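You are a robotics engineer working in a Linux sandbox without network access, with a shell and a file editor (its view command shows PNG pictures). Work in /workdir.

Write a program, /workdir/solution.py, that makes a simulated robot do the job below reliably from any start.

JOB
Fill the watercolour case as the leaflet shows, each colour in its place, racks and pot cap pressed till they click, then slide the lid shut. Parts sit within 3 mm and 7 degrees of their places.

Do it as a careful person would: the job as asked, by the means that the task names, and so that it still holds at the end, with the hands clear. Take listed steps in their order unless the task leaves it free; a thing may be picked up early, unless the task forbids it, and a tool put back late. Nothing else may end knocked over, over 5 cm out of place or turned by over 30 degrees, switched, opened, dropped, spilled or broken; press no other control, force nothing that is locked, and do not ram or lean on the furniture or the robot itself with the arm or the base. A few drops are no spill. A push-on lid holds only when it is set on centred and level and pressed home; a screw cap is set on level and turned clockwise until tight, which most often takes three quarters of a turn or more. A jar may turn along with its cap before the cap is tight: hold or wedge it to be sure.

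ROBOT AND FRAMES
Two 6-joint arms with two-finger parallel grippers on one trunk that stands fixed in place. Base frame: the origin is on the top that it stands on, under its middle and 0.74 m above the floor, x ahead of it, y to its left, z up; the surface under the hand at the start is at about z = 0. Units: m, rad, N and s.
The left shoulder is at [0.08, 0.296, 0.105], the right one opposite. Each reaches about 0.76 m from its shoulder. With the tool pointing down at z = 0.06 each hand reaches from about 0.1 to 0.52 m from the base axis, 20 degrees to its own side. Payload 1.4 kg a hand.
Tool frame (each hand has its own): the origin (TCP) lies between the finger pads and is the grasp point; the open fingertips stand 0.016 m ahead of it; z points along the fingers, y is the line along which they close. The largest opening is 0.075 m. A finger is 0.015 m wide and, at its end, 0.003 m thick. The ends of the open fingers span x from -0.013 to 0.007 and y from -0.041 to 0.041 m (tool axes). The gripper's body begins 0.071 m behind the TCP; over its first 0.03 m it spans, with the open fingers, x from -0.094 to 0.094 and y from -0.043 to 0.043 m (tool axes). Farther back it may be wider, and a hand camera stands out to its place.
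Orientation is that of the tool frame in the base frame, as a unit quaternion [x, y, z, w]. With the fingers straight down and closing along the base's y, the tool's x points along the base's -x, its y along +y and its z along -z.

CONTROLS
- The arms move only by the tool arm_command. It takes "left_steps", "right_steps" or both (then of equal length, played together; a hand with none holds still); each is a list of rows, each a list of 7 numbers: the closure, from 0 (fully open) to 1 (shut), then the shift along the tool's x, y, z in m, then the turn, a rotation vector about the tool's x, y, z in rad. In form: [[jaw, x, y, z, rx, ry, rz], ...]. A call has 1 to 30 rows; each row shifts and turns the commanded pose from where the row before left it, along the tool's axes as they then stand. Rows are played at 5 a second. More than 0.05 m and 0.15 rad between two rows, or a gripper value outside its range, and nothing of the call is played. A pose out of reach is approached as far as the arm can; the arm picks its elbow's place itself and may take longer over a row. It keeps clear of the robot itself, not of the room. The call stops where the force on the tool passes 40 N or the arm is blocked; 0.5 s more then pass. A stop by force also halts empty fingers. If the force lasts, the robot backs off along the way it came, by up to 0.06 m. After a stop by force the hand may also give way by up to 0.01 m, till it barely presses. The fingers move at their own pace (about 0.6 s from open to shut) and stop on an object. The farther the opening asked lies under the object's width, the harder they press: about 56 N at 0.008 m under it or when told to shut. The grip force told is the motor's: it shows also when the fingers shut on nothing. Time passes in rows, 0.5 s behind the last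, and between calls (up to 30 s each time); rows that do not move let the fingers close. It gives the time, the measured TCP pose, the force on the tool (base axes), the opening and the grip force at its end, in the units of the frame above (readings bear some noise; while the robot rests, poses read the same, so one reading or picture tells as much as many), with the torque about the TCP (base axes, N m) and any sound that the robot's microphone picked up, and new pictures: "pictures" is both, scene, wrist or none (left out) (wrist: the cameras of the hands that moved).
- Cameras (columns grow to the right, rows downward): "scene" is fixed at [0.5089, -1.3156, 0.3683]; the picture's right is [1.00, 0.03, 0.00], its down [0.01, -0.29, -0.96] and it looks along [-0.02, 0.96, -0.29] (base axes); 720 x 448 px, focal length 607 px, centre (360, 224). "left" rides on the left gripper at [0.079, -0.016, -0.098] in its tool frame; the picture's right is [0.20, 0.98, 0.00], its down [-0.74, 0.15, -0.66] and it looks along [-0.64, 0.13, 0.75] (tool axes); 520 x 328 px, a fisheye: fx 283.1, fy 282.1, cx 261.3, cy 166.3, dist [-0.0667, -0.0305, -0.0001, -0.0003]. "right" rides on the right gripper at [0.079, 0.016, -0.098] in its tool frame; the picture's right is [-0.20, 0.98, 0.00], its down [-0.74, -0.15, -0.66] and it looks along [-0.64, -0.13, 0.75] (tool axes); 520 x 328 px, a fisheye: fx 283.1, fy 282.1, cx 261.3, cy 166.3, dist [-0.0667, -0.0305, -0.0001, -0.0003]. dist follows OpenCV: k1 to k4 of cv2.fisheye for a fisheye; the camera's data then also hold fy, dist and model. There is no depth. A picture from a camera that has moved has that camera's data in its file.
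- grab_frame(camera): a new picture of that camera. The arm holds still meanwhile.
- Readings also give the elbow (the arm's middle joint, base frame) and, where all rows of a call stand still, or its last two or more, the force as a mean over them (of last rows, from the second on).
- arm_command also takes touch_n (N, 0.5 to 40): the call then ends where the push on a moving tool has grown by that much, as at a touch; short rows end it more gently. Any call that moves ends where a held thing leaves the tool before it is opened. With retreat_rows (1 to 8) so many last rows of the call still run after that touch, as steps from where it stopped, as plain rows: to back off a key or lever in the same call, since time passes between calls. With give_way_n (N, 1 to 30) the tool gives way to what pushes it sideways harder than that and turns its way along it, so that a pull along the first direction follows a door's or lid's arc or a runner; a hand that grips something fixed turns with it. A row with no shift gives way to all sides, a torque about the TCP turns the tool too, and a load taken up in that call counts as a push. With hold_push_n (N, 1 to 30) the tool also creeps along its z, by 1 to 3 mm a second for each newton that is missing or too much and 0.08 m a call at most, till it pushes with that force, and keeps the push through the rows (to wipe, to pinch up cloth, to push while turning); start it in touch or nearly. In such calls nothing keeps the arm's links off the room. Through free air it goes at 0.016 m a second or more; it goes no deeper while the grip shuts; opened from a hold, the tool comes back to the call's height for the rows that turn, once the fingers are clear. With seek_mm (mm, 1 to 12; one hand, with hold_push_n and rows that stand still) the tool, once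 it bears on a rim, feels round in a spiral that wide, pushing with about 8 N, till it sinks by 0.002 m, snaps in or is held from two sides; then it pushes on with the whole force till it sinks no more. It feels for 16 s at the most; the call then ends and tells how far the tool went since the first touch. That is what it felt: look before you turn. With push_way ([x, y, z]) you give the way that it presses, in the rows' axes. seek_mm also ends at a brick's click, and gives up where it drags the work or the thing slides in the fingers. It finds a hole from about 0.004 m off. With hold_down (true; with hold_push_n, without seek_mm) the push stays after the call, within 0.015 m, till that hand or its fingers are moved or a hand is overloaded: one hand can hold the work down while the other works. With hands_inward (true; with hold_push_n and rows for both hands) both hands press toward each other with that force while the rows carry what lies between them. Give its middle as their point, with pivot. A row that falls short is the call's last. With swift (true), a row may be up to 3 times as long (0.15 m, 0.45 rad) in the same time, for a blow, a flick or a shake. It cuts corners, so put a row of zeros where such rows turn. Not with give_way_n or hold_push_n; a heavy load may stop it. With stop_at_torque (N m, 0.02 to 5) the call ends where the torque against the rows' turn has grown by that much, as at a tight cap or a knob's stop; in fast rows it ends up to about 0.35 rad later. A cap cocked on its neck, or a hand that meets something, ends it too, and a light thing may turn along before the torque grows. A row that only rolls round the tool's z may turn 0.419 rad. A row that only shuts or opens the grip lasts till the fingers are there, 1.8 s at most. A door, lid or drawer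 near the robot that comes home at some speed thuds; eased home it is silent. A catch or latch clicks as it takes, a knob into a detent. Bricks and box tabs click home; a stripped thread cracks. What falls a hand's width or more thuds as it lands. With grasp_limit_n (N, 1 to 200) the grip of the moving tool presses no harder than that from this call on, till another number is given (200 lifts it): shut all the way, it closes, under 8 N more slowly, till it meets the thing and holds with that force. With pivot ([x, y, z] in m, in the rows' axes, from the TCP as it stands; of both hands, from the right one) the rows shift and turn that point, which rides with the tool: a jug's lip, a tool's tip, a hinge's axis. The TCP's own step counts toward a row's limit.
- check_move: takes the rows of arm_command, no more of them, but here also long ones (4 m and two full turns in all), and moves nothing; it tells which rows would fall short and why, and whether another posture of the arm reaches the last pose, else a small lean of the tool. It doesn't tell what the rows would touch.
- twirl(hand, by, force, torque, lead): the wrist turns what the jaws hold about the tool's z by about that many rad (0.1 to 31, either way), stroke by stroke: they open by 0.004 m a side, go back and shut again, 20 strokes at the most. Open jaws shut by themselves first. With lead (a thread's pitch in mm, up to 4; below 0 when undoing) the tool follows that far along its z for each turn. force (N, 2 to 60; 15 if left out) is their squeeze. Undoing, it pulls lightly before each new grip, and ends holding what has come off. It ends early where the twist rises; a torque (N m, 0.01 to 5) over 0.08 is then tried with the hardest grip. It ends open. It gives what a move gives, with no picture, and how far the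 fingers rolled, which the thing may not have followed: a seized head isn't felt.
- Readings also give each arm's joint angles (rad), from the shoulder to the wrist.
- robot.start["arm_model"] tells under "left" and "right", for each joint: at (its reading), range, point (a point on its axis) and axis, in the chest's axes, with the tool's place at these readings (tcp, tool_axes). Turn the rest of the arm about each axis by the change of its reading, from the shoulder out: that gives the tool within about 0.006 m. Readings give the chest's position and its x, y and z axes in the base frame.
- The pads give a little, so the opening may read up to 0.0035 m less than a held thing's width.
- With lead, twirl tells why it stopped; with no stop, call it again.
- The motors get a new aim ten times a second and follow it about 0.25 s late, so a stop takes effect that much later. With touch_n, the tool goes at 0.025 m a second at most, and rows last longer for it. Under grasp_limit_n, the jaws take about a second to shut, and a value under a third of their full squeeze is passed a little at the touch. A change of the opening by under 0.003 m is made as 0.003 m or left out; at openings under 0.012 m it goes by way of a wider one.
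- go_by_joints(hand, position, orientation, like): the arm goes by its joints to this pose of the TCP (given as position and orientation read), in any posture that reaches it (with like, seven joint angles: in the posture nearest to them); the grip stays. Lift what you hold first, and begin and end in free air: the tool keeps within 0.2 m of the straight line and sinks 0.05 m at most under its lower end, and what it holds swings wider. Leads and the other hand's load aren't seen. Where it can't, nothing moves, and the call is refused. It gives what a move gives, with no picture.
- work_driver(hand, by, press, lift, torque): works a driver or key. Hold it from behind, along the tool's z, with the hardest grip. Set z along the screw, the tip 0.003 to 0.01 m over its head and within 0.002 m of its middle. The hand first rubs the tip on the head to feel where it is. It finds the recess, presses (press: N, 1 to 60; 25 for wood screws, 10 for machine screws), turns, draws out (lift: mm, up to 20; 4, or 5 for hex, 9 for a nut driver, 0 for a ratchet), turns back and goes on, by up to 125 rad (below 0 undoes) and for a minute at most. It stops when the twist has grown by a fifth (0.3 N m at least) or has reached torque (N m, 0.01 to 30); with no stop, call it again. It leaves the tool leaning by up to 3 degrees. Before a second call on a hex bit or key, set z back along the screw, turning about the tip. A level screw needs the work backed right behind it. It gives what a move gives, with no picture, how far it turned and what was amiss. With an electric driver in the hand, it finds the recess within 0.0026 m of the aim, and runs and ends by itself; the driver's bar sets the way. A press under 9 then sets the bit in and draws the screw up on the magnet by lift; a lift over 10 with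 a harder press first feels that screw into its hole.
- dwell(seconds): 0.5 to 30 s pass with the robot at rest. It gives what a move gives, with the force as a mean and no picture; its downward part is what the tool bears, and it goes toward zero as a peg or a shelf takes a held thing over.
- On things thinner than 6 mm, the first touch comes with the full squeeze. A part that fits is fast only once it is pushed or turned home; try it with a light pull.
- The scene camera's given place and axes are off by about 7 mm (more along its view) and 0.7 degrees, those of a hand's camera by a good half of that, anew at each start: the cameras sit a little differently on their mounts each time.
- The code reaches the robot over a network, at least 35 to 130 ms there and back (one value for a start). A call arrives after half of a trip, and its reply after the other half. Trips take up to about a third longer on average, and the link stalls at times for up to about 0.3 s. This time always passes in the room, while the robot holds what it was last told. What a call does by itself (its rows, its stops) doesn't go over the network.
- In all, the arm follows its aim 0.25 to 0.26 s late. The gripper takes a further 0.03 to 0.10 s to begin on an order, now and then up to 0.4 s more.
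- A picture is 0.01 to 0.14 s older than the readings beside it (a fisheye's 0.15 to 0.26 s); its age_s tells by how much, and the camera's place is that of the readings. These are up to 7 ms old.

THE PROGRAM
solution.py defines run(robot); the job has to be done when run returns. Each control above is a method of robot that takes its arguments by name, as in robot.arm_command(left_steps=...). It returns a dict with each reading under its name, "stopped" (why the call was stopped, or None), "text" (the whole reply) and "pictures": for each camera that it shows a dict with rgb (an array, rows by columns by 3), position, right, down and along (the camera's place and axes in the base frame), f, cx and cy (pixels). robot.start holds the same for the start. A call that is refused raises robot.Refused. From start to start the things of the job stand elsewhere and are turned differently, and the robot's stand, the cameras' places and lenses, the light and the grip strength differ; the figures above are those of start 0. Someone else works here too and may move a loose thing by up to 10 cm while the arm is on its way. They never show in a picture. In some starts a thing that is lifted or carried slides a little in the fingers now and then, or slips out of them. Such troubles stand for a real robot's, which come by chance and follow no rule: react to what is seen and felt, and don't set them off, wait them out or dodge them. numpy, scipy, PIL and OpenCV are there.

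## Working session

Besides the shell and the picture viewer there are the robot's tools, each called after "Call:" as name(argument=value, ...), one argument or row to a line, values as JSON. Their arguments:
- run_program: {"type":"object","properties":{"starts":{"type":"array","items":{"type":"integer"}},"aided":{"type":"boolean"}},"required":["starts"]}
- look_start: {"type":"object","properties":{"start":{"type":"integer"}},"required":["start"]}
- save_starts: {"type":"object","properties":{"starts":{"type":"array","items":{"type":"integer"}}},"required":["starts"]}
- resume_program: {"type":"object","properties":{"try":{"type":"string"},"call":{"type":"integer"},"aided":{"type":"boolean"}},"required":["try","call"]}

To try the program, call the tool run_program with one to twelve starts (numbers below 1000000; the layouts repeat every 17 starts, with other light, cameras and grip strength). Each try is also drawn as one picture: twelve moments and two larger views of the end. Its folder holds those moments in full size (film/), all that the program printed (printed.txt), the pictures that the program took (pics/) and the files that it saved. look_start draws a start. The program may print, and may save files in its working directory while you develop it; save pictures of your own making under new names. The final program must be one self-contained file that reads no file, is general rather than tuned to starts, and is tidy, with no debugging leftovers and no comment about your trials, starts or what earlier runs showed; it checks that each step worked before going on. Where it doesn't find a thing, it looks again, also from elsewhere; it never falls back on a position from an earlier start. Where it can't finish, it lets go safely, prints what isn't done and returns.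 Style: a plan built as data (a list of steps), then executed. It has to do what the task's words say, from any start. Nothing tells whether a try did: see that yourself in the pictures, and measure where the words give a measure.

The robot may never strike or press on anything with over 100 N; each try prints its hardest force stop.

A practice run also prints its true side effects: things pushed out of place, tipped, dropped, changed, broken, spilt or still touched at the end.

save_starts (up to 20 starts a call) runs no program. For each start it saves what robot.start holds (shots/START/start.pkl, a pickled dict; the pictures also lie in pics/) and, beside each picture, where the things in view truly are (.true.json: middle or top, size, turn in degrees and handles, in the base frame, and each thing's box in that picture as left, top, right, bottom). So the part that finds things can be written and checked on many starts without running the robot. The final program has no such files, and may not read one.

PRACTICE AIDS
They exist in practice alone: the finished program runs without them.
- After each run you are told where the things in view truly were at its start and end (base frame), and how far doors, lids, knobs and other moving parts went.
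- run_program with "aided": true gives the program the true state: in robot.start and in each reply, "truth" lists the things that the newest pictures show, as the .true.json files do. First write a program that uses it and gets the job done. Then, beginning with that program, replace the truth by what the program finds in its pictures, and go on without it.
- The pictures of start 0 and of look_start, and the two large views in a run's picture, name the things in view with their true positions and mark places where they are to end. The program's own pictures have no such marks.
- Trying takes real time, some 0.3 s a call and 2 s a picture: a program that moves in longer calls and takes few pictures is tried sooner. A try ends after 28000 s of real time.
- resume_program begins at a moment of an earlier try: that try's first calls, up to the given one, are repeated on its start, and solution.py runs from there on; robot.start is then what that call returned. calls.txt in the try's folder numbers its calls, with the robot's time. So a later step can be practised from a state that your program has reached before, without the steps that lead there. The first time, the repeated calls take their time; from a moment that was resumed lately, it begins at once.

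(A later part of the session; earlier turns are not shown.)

```bash
cd /workdir && grep -v -E "relocate|held|find_box" runs/049_start9/notes.txt | cut -c1-150 | sed -n '80,330p' | grep -v -E "^[0-9]+ case" | head -190
```

```text
196 == cool rack left True cost 0.5 r 0.31 tilt 14>15 w 37 c 0.0
198 spot rack None ['0.93'] [-0.1 -1.6 0.8 | 0.1 0.2 0.0] tilt 1
200 spot rack None ['0.91'] [0.2 -0.8 0.0 | 0.0 0.6 -0.1] tilt 1
200 miss [1.8 1.8 -1.1 | 0.7 0.0 0.1]
201 miss [0.9 -1.2 -1.6 | 0.1 -0.2 0.2]
202 miss [1.4 -0.4 -1.1 | 0.0 0.0 -0.2]
203 gap 36.2 34.8 [ 2.2  0.3 -0.5]
207 ways 0 3.0
212 OFF [0.4 -4.2 1.9 | -0.4 1.0 -0.1] [-2.9  1.1  1.5]
214 ways 0 3.0
219 OFF [0.4 -6.0 3.5 | -1.0 2.5 -0.2] [-2.9  3.   3.8]
221 ways 0 3.0
226 OFF [0.5 -2.0 3.9 | 0.2 2.6 -0.9] [-1.1  2.3  3.8]
228 ways 0 2.9
233 OFF [0.1 0.8 7.5 | 1.0 -0.4 -0.9] [-1.9  3.3 10.2]
235 TROUBLE cool rack the cool rack would not go in t2 313s
250 search 7 views; found [] 18
254 put [0.1 1.1 4.5 | 0.4 0.2 -0.2]
258 spot rack None ['0.94'] [-1.0 -0.6 4.9 | -0.3 -0.0 -0.1] tilt 0
258 STEP cool rack None
258 == cool rack left True cost 0.1 r 0.24 tilt 15>15 w 37 c 0.0
260 spot rack None ['0.94'] [1.5 1.2 0.6 | -0.1 0.0 -0.1] tilt 0
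261 feel: seen 5.5 felt [5.9 5.9] [ 0.3 -1.9  6.5]
262 spot rack None ['0.92'] [-0.3 0.0 -0.5 | -0.2 -0.1 -0.0] tilt 1
262 miss [0.9 -0.1 2.0 | 0.2 0.9 0.0]
263 miss [0.3 0.1 0.6 | 0.2 0.5 -0.0]
264 gap 36.2 34.9 [ 0.8  0.1 -0.1]
267 ways 0 2.9
272 OFF [0.2 0.7 4.7 | -0.2 4.8 -0.5] [-2.9  1.8  3.9]
274 ways 0 2.8
279 OFF [-1.1 -2.3 1.7 | -1.0 0.1 0.1] [-3.5  1.3  0.2]
281 ways 0 2.8
286 OFF [2.4 -1.9 1.5 | -0.8 -0.4 -0.0] [-2.8  1.1  0.7]
288 ways 0 2.8
293 OFF [0.2 -0.5 1.7 | -0.5 -0.1 -0.3] [-3.5  2.6  1.3]
297 SEATED cool rack 0.90 [0.2 -0.1 0.2 | 0.6 -0.4 -0.2] 
300 press 6 [0.5 -2.9 -0.3 | 0.3 0.1 -0.3] [-0.9  1.   5.2] None
301 press 12 [0.8 -2.7 -1.6 | 0.4 0.1 -0.3] [-1.  -0.4 12.3] None
302   >> heard: snap
302 press 17 [0.9 -2.1 -3.5 | 0.6 0.3 -0.3] [-1.9  1.2 17.9] snap
303 PRESSED 
303 STEP yellow pan s3 390s
303 == yellow pan left True cost 0.2 r 0.29 tilt 20>0 w 30 c 0.0
305 spot pan yellow ['0.74', '0.53', '0.72'] [1.0 1.7 1.5 | 3.9 -2.2 0.8] tilt 22
305   colour yellow 10.9 [17.  15.5  4.6]
306 feel: seen 2.7 felt [6.2 6.2] [-3.9  1.7 11.6]
307 spot pan yellow ['0.56'] [-1.9 -0.9 -0.1 | 0.7 1.3 0.7] tilt 21
307 miss [0.5 -0.9 5.2 | 1.0 1.2 0.2]
308 miss [-0.3 -1.8 -0.6 | 0.3 -0.4 0.0]
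309 gap 29.1 26.3 [-0.2 -1.4 -0.5]
313 ways 0 -1000.0
318 OFF [-9.2 11.8 8.4 | 2.4 3.5 12.0] [-0.4 -0.9 10.2]
320 ways 0 -1000.0
325 OFF [-7.4 21.0 27.8 | 3.2 -0.2 11.0] [-3.3 -1.  25.5]
327 ways 0 -1000.0
332 OFF [-8.6 21.0 27.3 | 3.2 0.5 11.6] [-2.4 -2.  25.5]
334 ways 0 -1000.0
339 OFF [-6.5 12.4 6.3 | 2.4 1.1 11.3] [ 1.2 -0.8  6.8]
341 TROUBLE yellow pan the yellow pan would not go in t3 459s
356 search 7 views; found [] 18
360 put [-2.4 -3.1 2.8 | -0.5 1.0 -0.1]
364 spot pan yellow ['0.67'] [-0.1 0.2 1.8 | 0.1 -0.1 -1.7] tilt 0
364   colour yellow 4.2 [15.2 13.9  5.6]
364 STEP yellow pan None
364 == yellow pan left True cost 0.5 r 0.30 tilt 15>15 w 30 c 0.0
366 spot pan yellow ['0.77'] [-2.2 -5.2 1.5 | 0.2 -0.1 0.2] tilt 0
366   colour yellow 0.6 [17.6 16.2  9.2]
367 feel: seen 3.3 felt [4.6 4.6] [1.4 0.5 6.3]
368 spot pan yellow ['0.77'] [-0.2 -0.6 -0.0 | 0.1 -0.0 -0.1] tilt 0
368 miss [0.1 -0.8 5.9 | -0.0 0.3 0.0]
369 miss [-0.2 -0.8 0.4 | -0.0 0.1 0.0]
370 gap 29.1 27.3 [-0.5 -0.8 -0.6]
373 ways 6 9.4
378 OFF [0.6 -0.2 1.8 | 0.9 -1.5 -0.2] [-2.7 -0.5 -0.3]
382 SEATED yellow pan 0.84 [0.2 -0.2 -0.2 | 0.6 4.0 -0.2] T(-1.2 -0.6 0.0 y0 t0)
382 STEP orange pan s4 506s
382 == orange pan left True cost 0.4 r 0.38 tilt 8>8 w 30 c 0.0
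384 spot pan orange ['0.76'] [-0.9 -2.1 1.9 | 0.0 -0.1 -0.1] tilt 0
384   colour orange 0.0 [17.6 12.3  7.3]
385 feel: seen 2.1 felt [2.8 2.8] [ 1.2 -0.9  6.5]
386 spot pan orange ['0.81'] [-0.3 0.7 -0.0 | 0.1 -0.1 0.1] tilt 0
386 miss [0.8 -2.0 6.7 | 0.1 0.3 0.0]
387 miss [-0.7 -0.5 -1.0 | -0.1 -0.2 -0.0]
388 gap 29.1 27.9 [-0.4 -0.6 -1.3]
391 ways 4 4.4
396 OFF [0.2 -2.2 6.6 | -0.3 -1.3 -0.1] [-2.5  0.   2.1]
398 ways 4 4.2
403 OFF [0.4 -0.4 0.9 | 0.6 -1.0 -0.1] [-3.6 -0.2 -0.6]
407 SEATED orange pan 0.82 [-0.9 -0.2 0.0 | -0.1 8.6 0.2] T(-1.9 -0.6 0.0 y0 t0)
407 STEP red pan s5 539s
407 == red pan left True cost 0.1 r 0.17 tilt 15>15 w 30 c 0.0
409 spot pan red ['0.86', '0.83'] [-0.8 3.1 1.0 | 0.1 0.0 0.4] tilt 0
409   colour red 0.7 [12.7  7.7  7.8]
410 feel: seen 0.8 felt [3.7 3.7] [-1.7  2.6  9.1]
411 spot pan red ['0.77'] [-0.1 -0.2 0.0 | 0.1 0.0 -0.4] tilt 0
411 miss [1.9 0.8 6.1 | -0.5 0.3 -0.4]
412 miss [0.9 -0.9 -0.1 | -0.0 -0.3 0.1]
413 gap 29.1 26.9 [ 1.4 -0.6 -0.7]
416 ways 4 3.7
421 OFF [0.8 -2.0 5.3 | -0.2 -2.1 -0.2] [-2.7  1.3  2.9]
423 ways 4 4.3
428 OFF [-1.2 -1.6 4.7 | -0.1 -1.2 -0.0] [-3.9  0.5  1. ]
432 SEATED red pan 0.86 [-0.8 -0.5 0.0 | 0.1 2.8 1.0] T(-3.6 -2.3 6.0 y0 t0)
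432 STEP pink pan s6 572s
432 == pink pan left True cost 0.4 r 0.44 tilt 15>15 w 30 c 0.0
434 spot pan pink ['0.80'] [-1.5 -2.2 1.7 | 0.2 -0.0 -0.8] tilt 0
434   colour pink 0.0 [17.2 13.1 15.1]
435 feel: seen 1.8 felt [3.6 3.6] [ 1.8 -1.8  5.3]
436 spot pan pink ['0.85'] [-0.1 1.7 -0.1 | -0.1 0.0 1.1] tilt 0
436 miss [-6.6 -1.2 4.1 | -0.5 0.5 1.5]
437 miss [-1.3 1.3 -2.4 | -0.4 0.3 0.2]
438 miss [-2.0 -0.2 -2.1 | -0.0 0.2 0.3]
439 miss [-2.2 -1.8 -2.3 | 0.1 0.1 0.3]
440 miss [-2.1 -1.5 -2.5 | 0.0 0.1 0.3]
441 miss [-1.7 -0.9 -2.9 | -0.1 0.2 0.2]
442 miss [-1.4 -0.2 -3.2 | -0.2 0.2 0.2]
443 TROUBLE pink pan the hand did not get to the pan t4 588s
457 search 6 views; found [('pink', np.float64(0.86)), ('green', np.float64(0.81)), ('black', np.float64(0.7))] 18
457 STEP pink pan None
457 == pink pan left True cost 1.6 r 0.44 tilt 14>15 w 30 c 1.2
459 spot pan pink ['0.86'] [2.2 -3.6 0.8 | 0.3 0.3 0.3] tilt 1
459   colour pink 0.0 [17.4 13.2 15.3]
460 feel: seen 0.9 felt [3.8 3.8] [ 0.7 -0.8  4.5]
461 spot pan pink ['0.82'] [-0.6 0.9 0.0 | 0.0 -0.1 -0.2] tilt 1
461 miss [-6.8 -1.8 3.9 | 0.2 0.3 0.3]
462 miss [-2.6 0.1 -2.2 | -0.1 0.2 0.4]
463 miss [-2.5 -3.5 1.3 | 0.7 0.3 0.6]
464 gap 34.2 29.3 [-2.3 -3.5  1.6]
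464 TROUBLE pink pan the pan was not gripped t5 612s
478 search 6 views; found [('green', np.float64(0.8)), ('pink', np.float64(0.8)), ('black', np.float64(0.78))] 18
478 STEP pink pan None
478 == pink pan left True cost 1.7 r 0.44 tilt 15>15 w 30 c 1.2
480 spot pan pink ['0.91'] [-4.7 -3.9 0.6 | -0.1 -0.2 -0.0] tilt 1
480   colour pink 0.3 [17.6 13.4 15.1]
481 feel: seen 0.9 felt [3.6 3.6] [-1.5  1.8  6.5]
482 spot pan pink ['0.84'] [0.6 2.4 -0.1 | 0.1 0.0 -13.6] tilt 1
482 miss [3.8 5.5 6.4 | 3.4 1.1 -13.6]
483 miss [5.4 -0.4 -2.4 | 0.6 0.2 0.3]
484 miss [5.1 -0.9 -2.8 | 0.5 -0.1 0.3]
485 miss [5.5 0.1 -2.3 | 0.2 0.1 0.1]
486 miss [5.6 1.1 -0.8 | -0.0 0.2 0.1]
487 miss [5.4 0.9 -0.5 | 0.0 0.2 0.1]
488 miss [5.4 0.8 -0.6 | 0.0 0.1 0.1]
489 TROUBLE pink pan the hand did not get to the pan t6 640s
503 search 6 views; found [('green', np.float64(0.81)), ('pink', np.float64(0.78)), ('black', np.float64(0.76))] 18
503 STEP pink pan None
503 == pink pan left False cost 0.1 r 0.44 tilt 7>8 w 30 c 0.0
505 spot pan pink ['0.81'] [-3.9 -1.2 1.1 | -0.4 0.0 1.1] tilt 1
505   colour pink 0.4 [18.6 14.1 16.3]
506 feel: seen 1.3 felt [3.2 3.2] [ 1.2 -0.3  7.3]
507 spot pan pink ['0.74'] [0.7 -0.7 -0.1 | 0.8 0.1 -0.1] tilt 0
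507 miss [4.3 1.3 6.1 | -0.1 1.0 0.3]
508 miss [0.3 -0.9 -1.5 | 0.3 0.1 -0.4]
509 miss [2.8 2.3 1.7 | -0.2 0.4 0.1]
510 miss [3.1 2.7 2.6 | -0.4 0.4 -0.4]
511 miss [2.5 2.5 2.0 | -0.3 0.3 0.1]
512 miss [1.9 1.5 0.4 | -0.2 0.3 -0.5]
513 gap 29.1 26.5 [2.5 1.9 0.9]
519 put [-1.2 0.6 4.2 | 0.2 0.1 -0.4]
523 spot pan pink ['0.65'] [2.2 -2.0 0.8 | 0.2 0.1 -0.0] tilt 0
523   colour pink 0.5 [15.9 11.7 13.7]
523 == pink pan left True cost 0.1 r 0.23 tilt 15>15 w 30 c 0.0
525 spot pan pink ['0.84'] [-3.4 5.5 -0.7 | 0.1 -0.0 -0.8] tilt 0
525   colour pink 0.2 [16.2 12.6 14.2]
526 feel: seen 0.2 felt [5. 5.] [ 1.2 -1.1  8.4]
527 spot pan pink ['0.65'] [-0.3 -0.4 -0.2 | 0.3 0.1 0.7] tilt 1
527 miss [-1.4 -2.0 5.3 | -0.3 -0.3 1.0]
528 miss [-2.7 -0.9 -1.8 | -0.2 -0.4 -0.1]
529 miss [-0.7 -0.5 -1.1 | -0.2 0.0 0.3]
530 gap 29.1 26.2 [-0.5 -0.4 -1. ]
533 ways 4 3.4
538 OFF [0.3 -0.1 1.1 | 0.8 1.8 -0.1] [-3.5  1.1 -0.5]
542 SEATED pink pan 0.81 [1.5 0.0 -0.2 | -0.1 -0.2 0.5] T(-0.1 -1.3 0.0 y-1 t0)
542 STEP purple pan s7 700s
542 == purple pan left True cost 0.1 r 0.26 tilt 7>8 w 30 c 0.0
544 spot pan purple ['0.82'] [-0.6 1.0 1.4 | 0.1 0.1 0.8] tilt 0
544   colour purple 0.8 [12.7 10.  14.7]
545 feel: seen 1.0 felt [3.8 3.8] [-1.6  2.4  8.7]
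546 spot pan purple ['0.80'] [0.4 0.5 -0.1 | 0.2 0.3 -0.0] tilt 1
546 miss [2.7 3.3 6.9 | -0.4 0.5 0.1]
547 miss [2.7 -0.4 -0.9 | 0.5 0.3 0.2]
548 miss [5.1 -0.8 -2.0 | 0.5 0.1 0.3]
549 miss [5.3 0.5 -1.5 | 0.4 0.1 0.3]
550 miss [5.4 0.8 -1.0 | 0.2 0.1 0.2]
551 miss [5.0 0.8 -1.3 | 0.3 0.0 0.3]
552 miss [4.8 -0.7 -2.6 | 0.3 0.0 0.3]
553 TROUBLE purple pan the hand did not get to the pan t7 716s
569 search 7 views; found [('black', np.float64(0.84)), ('purple', np.float64(0.79)), ('brown', np.float64(0.76))] 18
569 STEP purple pan None
569 == purple pan left True cost 0.1 r 0.26 tilt 8>8 w 30 c 0.0
```

```bash
cd /workdir && cat > t53.py <<'EOF'
from dl import *
import glob,os,sys
np.set_printoptions(precision=1,suppress=True,linewidth=200)
for run in sys.argv[1:]:
  fs=sorted(glob.glob(rundir(run)+'/ck_*.pkl'),key=os.path.getmtime)
  out=[]
  for f in fs:
    name=f.split('ck_')[1][:-4]
    class U(pickle.Unpickler):
        def persistent_load(s,n): return None if n=='SPY' else getattr(lib,n)
    c,w=U(open(f,'rb')).load()
    a=w.busy
    out.append((c,name,a.name,(a.aim+a.droop(a.q)-a.motor)*1000,friction(a.q)*1000,a.synced))
  for o in sorted(out,key=lambda o:o[0]): print(*o)
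EOF
python t53.py 049_start9 049_start0; cat runs/049_start9/calls.txt | sed -n '546,553p' | cut -c1-400
```

```text
0 s0 left [ 0.   4.9  1.3 -0.   0.   0. ] [ 7.  21.1 16.  11.1 11.3 14. ] False
51 s1 right [ -6.    6.5  -7.3   6.3  10.1 -17.4] [ 7.  17.6 16.  11.8 11.3 14. ] True
89 t0 left [  4.1 -16.9 -17.1  13.8  -5.7  -6.7] [ 7.  14.5 16.  11.  11.3 14. ] True
148 t1 left [ -2.5 -20.4 -11.1   9.8  16.8  11.8] [ 7.  12.8 16.  11.7 11.3 14. ] True
196 s2 left [ 13.3 -22.   -6.2   4.  -17.3 -17.8] [ 7.  17.  16.  12.2 11.3 14. ] True
235 t2 left [ -7.3 -23.2  -3.9   5.9  16.5   9.2] [ 7.  11.8 16.  11.4 11.3 14. ] True
303 s3 left [  7.3 -25.8  -4.2   6.5 -14.7 -14.8] [ 7.  18.4 16.  11.7 11.3 14. ] True
341 t3 left [ 11.2 -17.5  -9.5  10.5  12.4  -6. ] [ 7.   9.6 16.  11.7 11.3 14. ] True
382 s4 left [ 17.5 -26.6  -1.6   8.4  13.5 -17.4] [ 7.  13.9 16.  12.  11.3 14. ] True
407 s5 left [ 13.4 -13.  -18.3  13.4  -0.4 -14.4] [ 7.  14.1 16.  11.5 11.3 14. ] True
432 s6 left [ 15.7 -18.  -13.6   9.3  12.7 -17.1] [ 7.  16.5 16.  12.2 11.3 14. ] True
443 t4 left [ 14.   33.7   8.4 -16.5 -14.7 -11.7] [ 7.  23.8 16.  11.3 11.3 14. ] True
464 t5 left [ 13.1  29.    3.8 -13.4 -13.2 -12.3] [ 7.  25.7 16.  11.3 11.3 14. ] True
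489 t6 left [  1.  -11.3   1.8 -10.   15.    5.2] [ 7.  27.2 16.  11.5 11.3 14. ] True
542 s7 left [ 14.9 -19.2  -3.8   7.7  -0.5 -16.3] [ 7.  17.3 16.  11.7 11.3 14. ] True
553 t7 left [  4.9  23.1  15.1 -18.5  15.4   6. ] [ 7.  14.2 16.  11.1 11.3 14. ] True
580 t8 left [ 16.2  20.7  22.1 -23.4  10.3 -10.4] [ 7.  14.3 16.  11.1 11.3 14. ] True
607 t9 left [ 14.6  27.8  15.3 -20.7  14.5 -13.4] [ 7.  15.8 16.  11.3 11.3 14. ] True
634 t10 left [ 17.1  24.7  24.5 -26.7  13.6 -18. ] [ 7.  15.9 16.  11.4 11.3 14. ] True
661 t11 left [ 11.4  25.3  19.3 -22.2   8.4  -4.5] [ 7.  12.7 16.  11.1 11.3 14. ] True
688 t12 left [ 16.2  15.4  38.1 -32.5   9.3 -18.3] [ 7.  12.9 16.  11.1 11.3 14. ] True
717 t13 left [ 19.1  15.6  28.8 -30.8  15.  -21.1] [ 7.  13.9 16.  11.2 11.3 14. ] True
0 s0 left [ 0.   3.8  1.3 -0.   0.   0. ] [ 7.  15.8 16.  11.1 11.3 14. ] False
3 t0 left [-0.2  3.7  1.3  0.   0.9  0. ] [ 7.  15.8 16.  11.1 11.3 14. ] True
6 t1 left [ 0.   3.8  1.3 -0.   0.   0. ] [ 7.  15.8 16.  11.1 11.3 14. ] True
9 t2 left [ 0.   3.8  1.3 -0.   0.   0. ] [ 7.  15.8 16.  11.1 11.3 14. ] True
54 s1 right [-14.5  11.5 -20.7  13.4  10.4  -2.9] [ 7.   9.3 16.  11.3 11.3 14. ] True
92 t3 right [ -2.7 -13.  -24.    9.9  -3.9   5.8] [ 7.  17.1 16.  11.1 11.3 14. ] True
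151 t4 right [ 10.3 -15.6 -18.9   8.6   5.7 -19.6] [ 7.  16.2 16.  11.1 11.3 14. ] True
181 t5 right [  4.1  19.3  15.4 -12.    6.3 -17. ] [ 7.  18.3 16.  11.  11.3 14. ] True
247 s2 right [  2.8 -16.  -16.9   4.2 -13.6   1.9] [ 7.  17.5 16.  11.1 11.3 14. ] True
284 t6 right [ -5.1 -17.9 -13.8  -0.2   6.    9.5] [ 7.  19.6 16.  11.  11.3 14. ] True
316 t7 right [ 12.9  32.6  26.1 -32.9  23.8 -17.6] [ 7.  20.3 16.  11.  11.3 14. ] True
341 t8 right [ 16.9  36.8  26.3 -36.5  31.2 -21.6] [ 7.  18.7 16.  11.  11.3 14. ] True
368 t9 right [ 13.7  40.9  27.3 -39.4  27.8 -19.5] [ 7.  15.5 16.  12.8 11.3 14. ] True
393 t10 right [  9.8  32.9  23.1 -37.4   6.8 -10.6] [ 7.  18.6 16.  11.  11.3 14. ] True
418 t11 right [ 14.   32.2  23.3 -33.7  26.   -9.9] [ 7.  18.6 16.  11.  11.3 14. ] True
441 t12 right [  0.7  19.9  24.  -35.3 -16.7 -11.5] [ 7.  15.9 16.  12.6 11.3 14. ] True
546 1046.3 s grab_frame
547 1048.2 s arm_command
548 1050.2 s arm_command
549 1052.8 s arm_command
550 1055.1 s arm_command
551 1057.5 s arm_command
552 1059.8 s arm_command
553 1062.2 s arm_command
```

```bash
cd /workdir && cat > x21.py <<'EOF'
RESUME = ('049_start9', 's7')
def bias(arm):
    a0 = arm.aim.copy(); out = []
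    for s in (1, -1, 1, -1):
        arm.play([a0 + s * 0.04], still=2)
        out.append((arm.aim + arm.droop(arm.q) - arm.motor) * 1000)
    arm.play([a0], still=1)
    out = np.array(out)
    note("bias", out.mean(0).round(1).tolist(), "half", ((out[0] + out[2] - out[1] - out[3]) / 4).round(1).tolist(), (friction(arm.q) * 1000).round().tolist())
def experiment(w):
    arm = w.busy
    home = posture(0.3, 0.17, 8)
    w.room.travel(arm, home)
    bias(arm)
    arm.sync()
    w.room.travel(arm, home)
    bias(arm)
    rng = np.random.default_rng(1)
    for k in range(3):
        for _ in range(5):
            arm.play([home + rng.uniform(-1, 1, 6) * (0.5, 0.1, 0.1, 0.2, 0.2, 1.2) for _ in range(3)] + [home])
        bias(arm)
    for k in range(2):
        for _ in range(15):
            arm.play([home + rng.uniform(-1, 1, 6) * 0.03], pace=0.004)
        arm.play([home])
        bias(arm)
EOF
./build.sh dev.py x21.py
```

```text
(no output)
```

Call:
resume_program(
  try="049_start9",
  call=542,
)

```text
start 9: the program ran to its end; ended at 1227 s after 90 calls; force stops 0; side effects: none; picture: runs/050_start9/film.png
truly, at the start (base frame, m): watercolour case middle [0.352, 0.247, 0.026], turned 31.0 degrees; paint pan middle [0.197, 0.564, 0.012], turned -104.0 degrees; paint pan middle [0.349, 0.553, 0.013], turned 13.0 degrees; paint pan middle [0.203, 0.408, 0.013], turned 91.0 degrees; paint pan middle [0.376, 0.617, 0.013], turned -70.0 degrees; paint pan middle [0.272, 0.468, 0.013], turned -49.0 degrees; paint pan middle [0.508, 0.417, 0.013], turned -50.0 degrees; paint pan middle [0.204, 0.655, 0.013], turned -19.0 degrees; paint pan middle [0.453, 0.657, 0.013], turned -177.0 degrees; paint pan middle [0.132, 0.432, 0.007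], turned -85.0 degrees; paint pan middle [0.407, 0.492, 0.013], turned -74.0 degrees; mixing well middle [0.254, -0.013, 0.015], turned 78.0 degrees; mixing well middle [0.117, -0.051, 0.009], turned 151.0 degrees; rinsing pot middle [0.131, -0.177, 0.012], turned 52.0 degrees; travel brush middle [0.307, -0.071, 0.018], turned -90.0 degrees; sliding lid middle [0.433, -0.031, 0.025], turned 89.0 degrees
truly, at the end (base frame, m): watercolour case middle [0.352, 0.248, 0.026], turned 31.0 degrees; paint pan middle [0.262, 0.223, 0.021], turned -149.0 degrees; paint pan middle [0.282, 0.235, 0.021], turned 31.0 degrees; paint pan middle [0.302, 0.245, 0.027], turned 31.0 degrees; paint pan middle [0.324, 0.26, 0.021], turned -150.0 degrees; paint pan middle [0.272, 0.468, 0.013], turned -49.0 degrees; paint pan middle [0.508, 0.417, 0.013], turned -50.0 degrees; paint pan middle [0.204, 0.655, 0.013], turned -19.0 degrees; paint pan middle [0.453, 0.657, 0.013], turned -177.0 degrees; paint pan middle [0.132, 0.432, 0.007], turned -85.0 degrees; paint pan middle [0.407, 0.492, 0.013], turned -74.0 degrees; mixing well middle [0.117, -0.051, 0.009], turned 151.0 degrees; rinsing pot middle [0.131, -0.177, 0.012], turned 52.0 degrees; travel brush middle [0.307, -0.071, 0.018], turned -90.0 degrees; sliding lid middle [0.433, -0.031, 0.025], turned 89.0 degrees; pan rack middle [0.303, 0.248, 0.015], turned -149.0 degrees
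548 bias [12.0, -0.5, 19.5, -12.9, -2.3, -8.5] half [3.6, 14.8, 11.8, 15.9, 16.9, 13.5] [7.0, 18.0, 16.0, 12.0, 11.0, 14.0]
555 bias [2.2, 0.3, 2.3, -2.0, -1.0, -3.4] half [4.1, 16.2, 11.3, 16.5, 18.4, 12.9] [7.0, 19.0, 16.0, 12.0, 11.0, 14.0]
566 bias [0.9, 2.5, -2.8, -1.4, -0.2, -2.7] half [5.2, 18.5, 9.1, 16.3, 17.1, 12.2] [7.0, 18.0, 16.0, 11.0, 11.0, 14.0]
579 bias [0.5, 1.8, 2.6, -2.2, -1.7, -2.0] half [4.5, 16.3, 12.7, 16.5, 16.5, 12.0] [7.0, 18.0, 16.0, 12.0, 11.0, 14.0]
590 bias [1.3, 1.0, 6.5, -5.0, -0.5, -3.5] half [4.6, 17.7, 10.4, 17.3, 16.2, 12.0] [7.0, 18.0, 16.0, 11.0, 11.0, 14.0]
611 bias [2.8, 2.2, 2.9, -2.6, -1.0, -5.8] half [5.1, 15.8, 13.6, 15.7, 17.0, 13.2] [7.0, 18.0, 16.0, 11.0, 11.0, 14.0]
632 bias [6.1, -1.5, 7.9, -4.0, -2.7, -6.3] half [6.6, 19.7, 7.2, 18.6, 16.3, 12.3] [7.0, 18.0, 16.0, 11.0, 11.0, 14.0]
```

```bash
cd /workdir && grep -E "^(309|31[0-9]) " runs/049_start9/notes.txt | cut -c1-150; python - <<'EOF'
from dl import *
np.set_printoptions(precision=3,suppress=True,linewidth=200)
V,L=views_of('049_start9')
for c,n,k,r in L:
    if 309<=c<=319: print(c,n,r.get('left_joint angles'),r.get('left_position'))
EOF
python vw.py 049_start9 305 312 318 432 -c 2 >/dev/null
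```

```text
309 gap 29.1 26.3 [-0.2 -1.4 -0.5]
313 held 0.61 n 46 [-1.3 0.5 1.0 | -0.3 11.0 -0.3] gap 29.1
313 case 0.86 n 570 [1.5 0.9 0.7 | -0.4 0.8 0.1]
313 ways 0 -1000.0
318 held 0.67 n 46 [-1.1 0.1 0.9 | -0.4 -2.5 -0.4] gap 29.1
318 case 0.85 n 580 [-0.4 0.9 -1.1 | -0.5 1.1 -0.2]
318 OFF [-9.2 11.8 8.4 | 2.4 3.5 12.0] [-0.4 -0.9 10.2]
309 arm_command [-1.363, 0.176, 0.0, 2.018, 0.756, 1.206, -0.075] [0.1772, 0.583, 0.0362]
310 arm_command [-1.391, 0.106, 0.0, 1.866, 0.983, 1.206, -0.106] [0.1671, 0.5818, 0.0917]
311 arm_command [0.157, -0.264, 0.0, 2.149, 1.154, 1.47, -1.583] [0.2898, 0.2906, 0.0987]
312 arm_command [0.623, -0.372, 0.0, 2.253, 1.183, 1.555, -2.032] [0.255, 0.2051, 0.0948]
313 grab_frame None None
314 arm_command [0.197, -0.161, 0.0, 2.251, 1.196, 1.185, -2.061] [0.2563, 0.2334, 0.0526]
315 arm_command [0.202, -0.152, 0.0, 2.267, 1.169, 1.176, -2.058] [0.2565, 0.2309, 0.0474]
316 arm_command [0.162, -0.15, 0.0, 2.265, 1.178, 1.15, -2.061] [0.2569, 0.2348, 0.0482]
317 arm_command [0.417, -0.218, 0.0, 2.306, 1.121, 1.382, -2.042] [0.254, 0.2219, 0.0484]
318 grab_frame None None
319 arm_command [0.387, -0.227, 0.0, 2.089, 1.358, 1.384, -2.049] [0.2609, 0.2262, 0.1037]Traceback (most recent call last):
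  File "/workdir/vw.py", line 19, in <module>
    v=V[c];im=canvas(v,a.s,.8)
      ~^^^
KeyError: 312
```

View /workdir/pics/a.png

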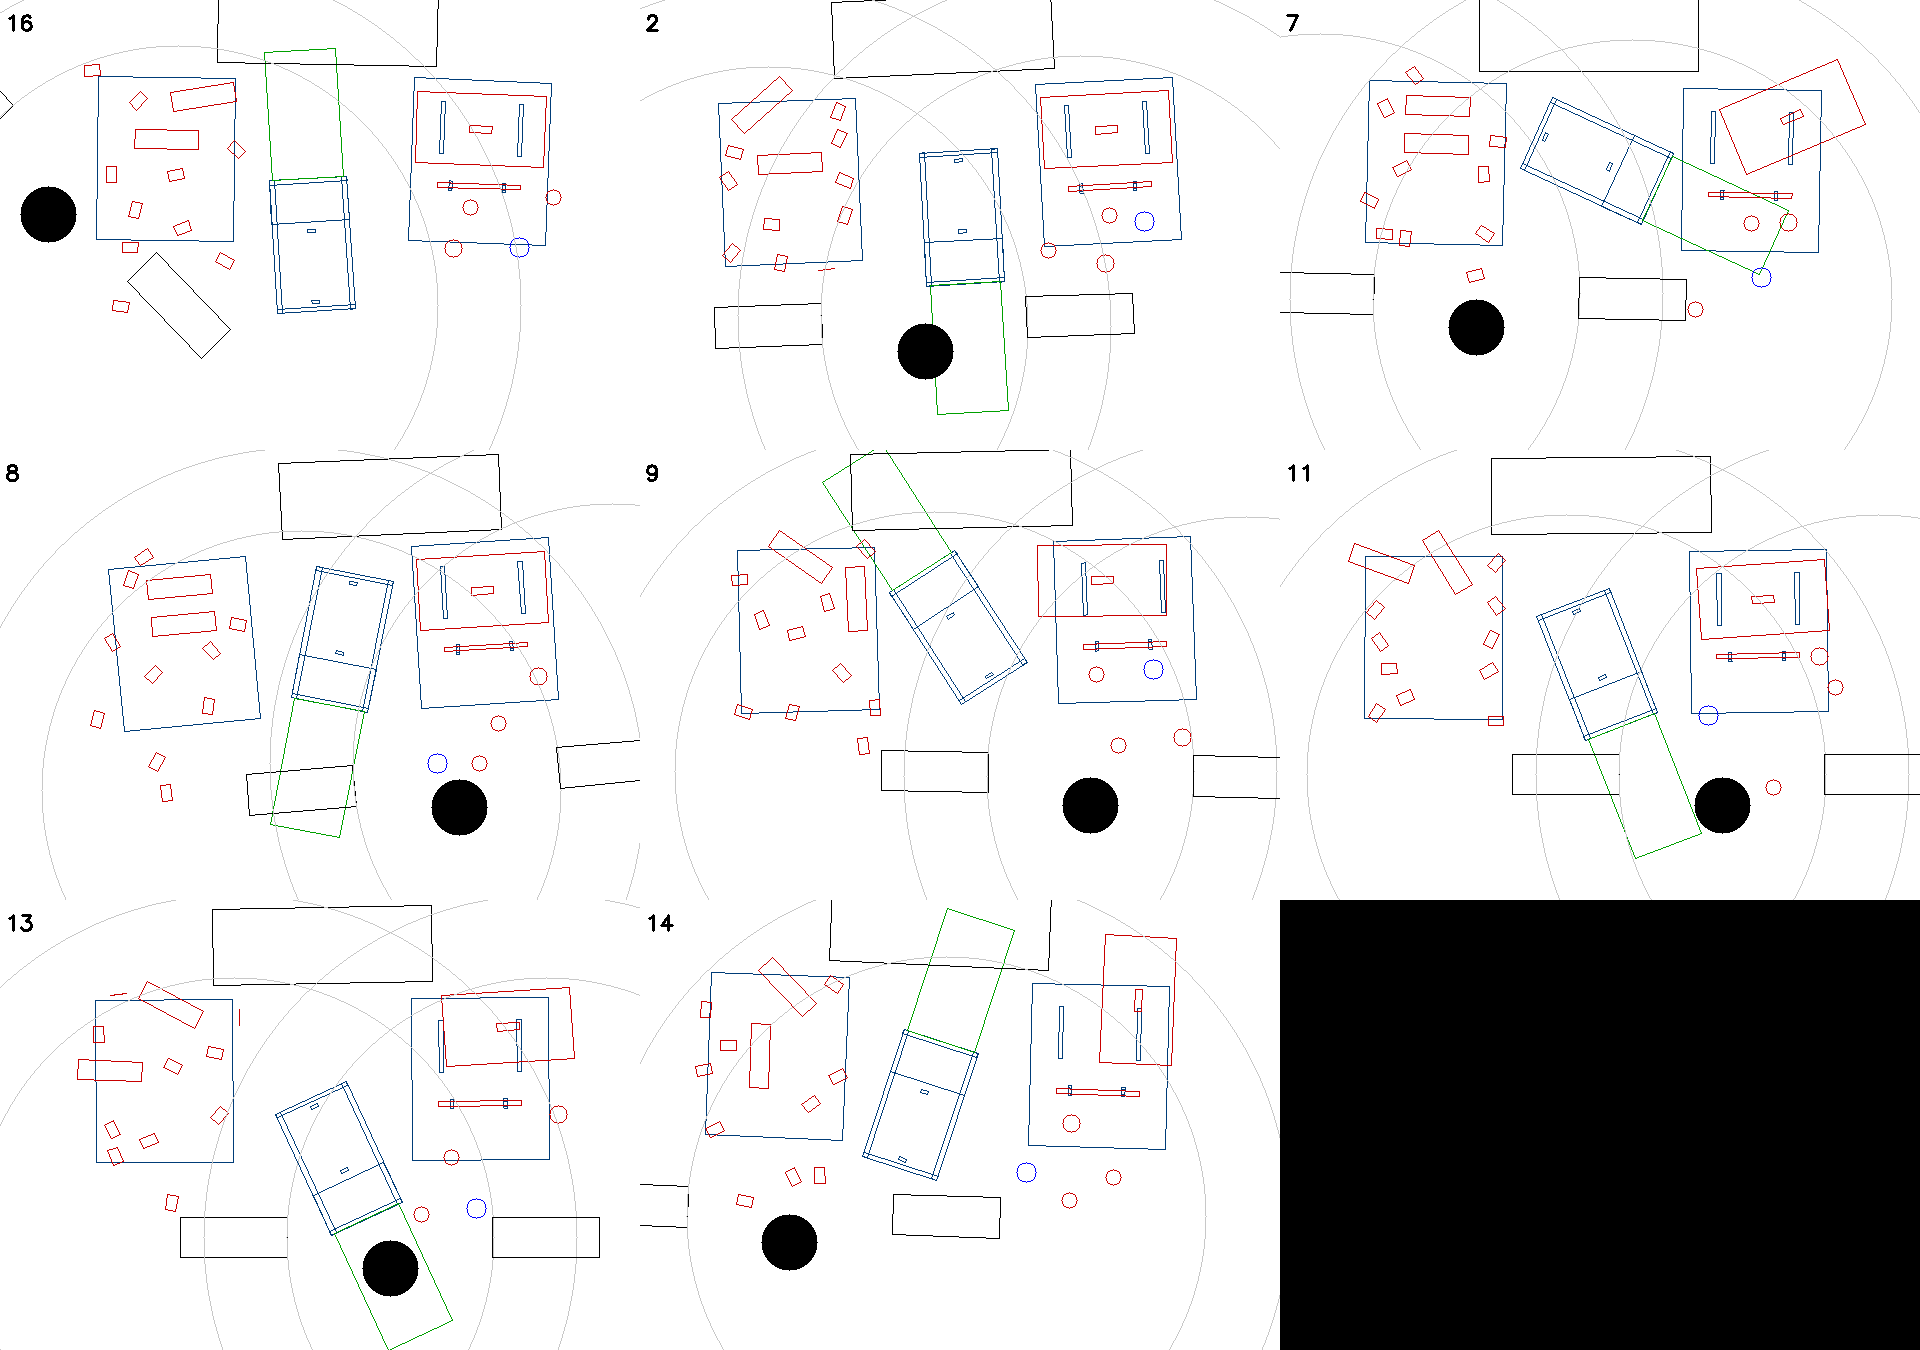

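```bash
cd /workdir && grep -v -E "relocate|find_box" runs/049_start0/notes.txt | cut -c1-150 | sed -n '1,175p' | grep -v -E "^[0-9]+ (ways|search)" | awk '!/held|case 0/ || NR<40' 
```

```text
0 STEP look over the bench s0 0s
3 TROUBLE look over the bench the left arm has no free way t0 3s
3 STEP look over the bench None
6 TROUBLE look over the bench the left arm has no free way t1 7s
6 STEP look over the bench None
9 TROUBLE look over the bench the left arm has no free way t2 12s
9 STEP look over the bench None
54 STEP warm rack s1 71s
54 == warm rack right True cost 0.0 r 0.32 tilt 2>0 w 37 c 0.0
57 spot rack None ['0.92'] [0.3 0.7 3.4 | 0.0 -0.1 -0.3] tilt 2
58 feel: seen 6.2 felt [6.6 6.6] [-0.9  1.5  9.7]
59 spot rack None ['0.88'] [0.2 1.0 -0.6 | -0.1 0.3 0.2] tilt 1
59 miss [-0.5 3.6 2.8 | -0.0 0.2 -0.2]
60 miss [-0.3 1.3 0.4 | 0.0 0.0 -0.2]
61 gap 36.4 35.3 [-0.5  1.3  0.4]
64 held 0.75 n 212 [-0.0 -0.1 0.5 | -0.3 0.4 -0.2] gap 36.4
64 case 0.81 n 279 [1.1 0.0 0.8 | -0.1 0.3 0.2]
69 held 0.81 n 212 [-0.2 -0.1 0.1 | 0.3 -0.4 0.1] gap 36.4
69 case 0.85 n 211 [-0.7 -0.8 0.6 | 0.2 0.5 -0.2]
69 OFF [2.8 -3.1 0.8 | -1.4 -0.6 0.3] [3.7 1.8 4.1]
71 held 0.75 n 212 [0.1 0.0 -0.1 | 0.1 0.2 -0.1] gap 36.4
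71 case 0.82 n 271 [0.2 -0.0 1.8 | 0.1 0.5 -0.0]
76 held 0.81 n 213 [-0.2 -0.1 0.0 | 0.2 -0.6 0.1] gap 36.4
76 case 0.85 n 210 [-0.3 0.1 0.9 | -0.0 0.4 0.1]
76 OFF [0.7 -2.8 0.8 | -0.5 -0.4 -0.1] [3.5 1.4 2.9]
78 held 0.75 n 211 [0.1 0.1 -0.1 | -0.1 0.3 -0.0] gap 36.1
78 case 0.82 n 272 [0.7 0.4 1.6 | -0.0 0.4 0.2]
83 held 0.81 n 213 [-0.2 -0.1 0.1 | 0.3 -1.2 0.0] gap 36.4
83 case 0.86 n 207 [0.1 -0.8 0.9 | 0.1 0.4 -0.1]
83 OFF [0.4 -2.6 1.1 | -1.4 -0.8 0.4] [3.3 2.2 3.2]
85 held 0.76 n 213 [0.1 0.0 -0.1 | 0.1 0.2 -0.0] gap 36.4
85 case 0.80 n 269 [0.6 0.2 1.6 | 0.1 0.5 0.2]
90 held 0.80 n 213 [-0.2 -0.1 0.1 | 0.2 -1.4 0.1] gap 36.4
90 case 0.86 n 207 [0.1 -0.2 1.0 | 0.1 0.5 0.2]
90 OFF [-0.3 -3.4 1.5 | -1.2 -1.2 -0.2] [2.9 2.  2.5]
92 TROUBLE warm rack the warm rack would not go in t3 121s
107 held 0.74 n 213 [0.1 0.1 -0.1 | -0.1 0.2 -0.0] gap 36.4
109 put [-0.7 0.4 1.6 | 0.2 0.1 -0.1]
113 spot rack None ['0.89'] [-1.7 0.9 2.6 | 0.1 0.3 0.1] tilt 0
113 STEP warm rack None
113 == warm rack right True cost 0.0 r 0.30 tilt 0>0 w 37 c 0.0
115 spot rack None ['0.87'] [1.1 0.3 -0.2 | -0.1 0.2 -0.0] tilt 1
116 feel: seen 2.4 felt [2.9 2.9] [ 0.4 -1.   8.7]
117 spot rack None ['0.86'] [0.8 -0.1 -0.6 | -0.2 0.1 -0.1] tilt 1
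117 miss [1.4 -0.9 3.1 | -0.0 0.2 -0.1]
118 miss [-0.6 -0.2 -1.4 | 0.1 0.1 -0.0]
119 miss [-0.2 -0.2 -0.4 | 0.1 -0.0 -0.0]
120 gap 36.4 33.3 [-0.  -0.  -0.2]
128 OFF [2.4 -2.4 1.7 | -0.6 -0.7 0.5] [2.9 1.  3.1]
135 OFF [2.4 -6.0 1.7 | -1.4 -0.9 0.4] [3.7 0.7 3.8]
142 OFF [2.2 -5.9 1.6 | -1.5 -0.9 0.6] [3.8 0.9 2.7]
149 OFF [2.1 -5.2 1.7 | -1.3 -1.0 0.6] [2.1 1.1 3.5]
151 TROUBLE warm rack the warm rack would not go in t4 192s
168 put [-1.2 -1.2 1.2 | -0.3 0.1 -0.0]
172 spot rack None ['0.86'] [-1.0 0.2 1.8 | -0.0 0.2 0.3] tilt 0
172 STEP warm rack None
172 == warm rack right True cost 0.0 r 0.30 tilt 0>0 w 37 c 0.0
174 spot rack None ['0.86'] [-0.5 1.0 -0.0 | -0.0 0.2 -0.0] tilt 0
175 feel: seen 1.8 felt [2.5 2.5] [-0.4 -1.9  8.2]
176 spot rack None ['0.88'] [0.8 -0.4 -0.6 | -0.2 0.2 -0.0] tilt 1
176 miss [1.8 -1.8 3.1 | -0.1 0.0 -0.1]
177 miss [0.8 -1.1 -0.2 | 0.0 0.0 0.0]
178 gap 36.1 33.2 [-0.1 -1.2 -1.6]
181 TROUBLE warm rack the case is not where it was t5 228s
198 put [-0.5 -1.7 1.8 | -0.4 -0.0 -0.1]
202 spot rack None ['0.89'] [-1.6 0.6 2.4 | 0.1 0.3 0.1] tilt 0
202 STEP warm rack None
202 == warm rack right True cost 0.0 r 0.30 tilt 0>0 w 37 c 0.0
204 spot rack None ['0.88'] [0.6 0.3 0.1 | -0.1 0.2 -0.0] tilt 1
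205 feel: seen 2.4 felt [2.8 2.8] [-0.2 -1.   7.7]
206 spot rack None ['0.85'] [0.9 -0.0 -0.6 | -0.2 0.2 -0.1] tilt 1
206 miss [2.0 -1.9 3.1 | 0.0 0.2 0.1]
207 miss [-0.4 -1.4 -0.9 | 0.0 -0.0 0.2]
208 gap 36.1 33.6 [ 0.2 -0.2 -1.3]
216 OFF [2.6 -4.3 0.8 | -1.4 -0.6 0.4] [3.1 0.2 3.6]
223 OFF [0.4 -2.5 0.9 | -1.1 -0.6 0.2] [3.2 1.9 3.1]
230 OFF [1.6 -3.7 0.8 | -1.2 -0.6 0.0] [3.4 1.8 1.9]
237 OFF [-0.7 -0.2 0.4 | -0.6 -1.1 -0.2] [3.1 1.3 3. ]
241 SEATED warm rack 0.90 [-0.8 -0.0 0.2 | -0.5 -0.2 0.1] 
244 press 6 [-3.3 -0.3 1.0 | -0.0 0.2 -0.2] [1.9 0.4 9.8] None
245 press 12 [-3.4 -0.1 -0.5 | 0.0 0.2 -0.2] [ 1.3  0.1 14.6] None
246   >> heard: snap
246 press 17 [-3.6 0.1 -1.4 | 0.1 0.2 -0.2] [ 2.1  0.4 21.8] snap
247 PRESSED 
247 STEP cool rack s2 306s
247 == cool rack right True cost 0.0 r 0.39 tilt 1>0 w 37 c 0.0
249 spot rack None ['0.76', '0.76'] [1.4 1.0 1.7 | 0.0 -0.2 0.1] tilt 1
251 spot rack None ['0.74'] [-1.6 1.2 -0.2 | 0.3 0.5 0.1] tilt 2
251 miss [-0.3 1.6 -1.3 | 0.0 0.4 -0.1]
252 miss [-1.6 1.0 -1.0 | 0.1 -0.1 -0.1]
253 gap 36.4 34.8 [-1.7  0.7 -1.1]
261 OFF [7.4 5.6 5.8 | -1.7 -0.2 -2.4] [-4.3  1.9  6.5]
268 OFF [-3.2 2.9 10.1 | -0.4 15.3 2.1] [-4.3  0.4  2.8]
275 OFF [-3.1 6.2 4.3 | -0.6 11.1 -0.4] [-3.7  3.4  2. ]
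282 OFF [-11.4 5.7 15.0 | -1.1 3.4 -1.9] [-4.7  2.8  2.6]
284 TROUBLE cool rack the cool rack would not go in t6 351s
301 put [2.4 -3.1 11.4 | -1.3 -1.2 -0.0]
305 spot rack None ['0.68'] [6.2 -0.4 1.9 | 0.1 0.2 3.6] tilt 0
305 STEP cool rack None
305 == cool rack right True cost 0.0 r 0.32 tilt 0>0 w 37 c 0.0
307 spot rack None ['0.68'] [-3.1 0.8 -0.3 | -0.1 0.3 0.3] tilt 0
```

```bash
cd /workdir && grep -l -i "rack" x*.py old/* | head -20; grep -n "RACK" src/b_vision.py; ls runs | tr '\n' ' '; grep -h -E "OFF|SEATED|press|heard" runs/0{1,2}*/notes.txt 2>/dev/null | head -5; grep -l "heard: snap" runs/*/printed.txt runs/*/notes.txt 2>/dev/null
```

```text
x1.py
x2.py
x3.py
x6.py
x7.py
old/c1.pkl
old/c2.pkl
old/cand0.pkl
old/cand1.pkl
old/cand10.pkl
old/cand11.pkl
old/cand12.pkl
old/cand13.pkl
old/cand14.pkl
old/cand15.pkl
old/cand16.pkl
old/cand2.pkl
old/cand3.pkl
old/cand4.pkl
old/cand5.pkl
159:RACK_SEATS = ((-41.7, 26), (-41.7, -26))
250:RACK, CELL, CELL_PITCH, CELL_FLOOR = (61.5, 18.5, 10), (10.6, 15.6), 24, 2
254:    cells = [loop(rectangle(*CELL, RACK[2], CELL_PITCH * i)[::-1], BRIGHT, 3.5) for i in range(-2, 3)]
255:    return np.vstack([loop(rectangle(*RACK), BRIGHT, 3)] + cells)
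258:RACK_TOP = rack_top()
262:    return RACK_TOP
002_start13 003_start13 004_start13 005_start13 006_start13 007_start13 008_start0 008_start8 009_start0 009_start1 009_start10 009_start13 009_start2 009_start3 009_start7 009_start8 009_start9 010_start1 010_start11 010_start12 010_start14 010_start15 010_start16 010_start2 010_start4 010_start5 010_start6 010_start7 011_start9 012_start9 013_start9 014_start9 015_start2 016_start9 017_start9 018_start9 019_start9 020_start9 021_start9 022_start9 023_start0 023_start17 023_start34 024_start0 025_start9 026_start9 027_start9 028_start9 029_start9 030_start9 031_start9 032_start9 033_start9 034_start9 035_start9 036_start9 037_start9 038_start9 039_start9 040_start9 041_start9 042_start9 043_start9 044_start9 045_start9 046_start9 047_start9 048_start9 049_start0 049_start9 050_start9 74   >> heard: snap
80   >> heard: pop
82   >> heard: snap
66 OFF [0.0 -0.4 0.7 | 0.3 0.0 -0.1] [ 1.  -0.8  4. ]
69 SEATED [-0.1 -0.3 0.8 | 0.1 -0.1 0.1]
runs/013_start9/printed.txt
runs/013_start9/notes.txt
runs/014_start9/notes.txt
runs/017_start9/notes.txt
runs/037_start9/notes.txt
runs/049_start0/notes.txt
runs/049_start9/notes.txt
```

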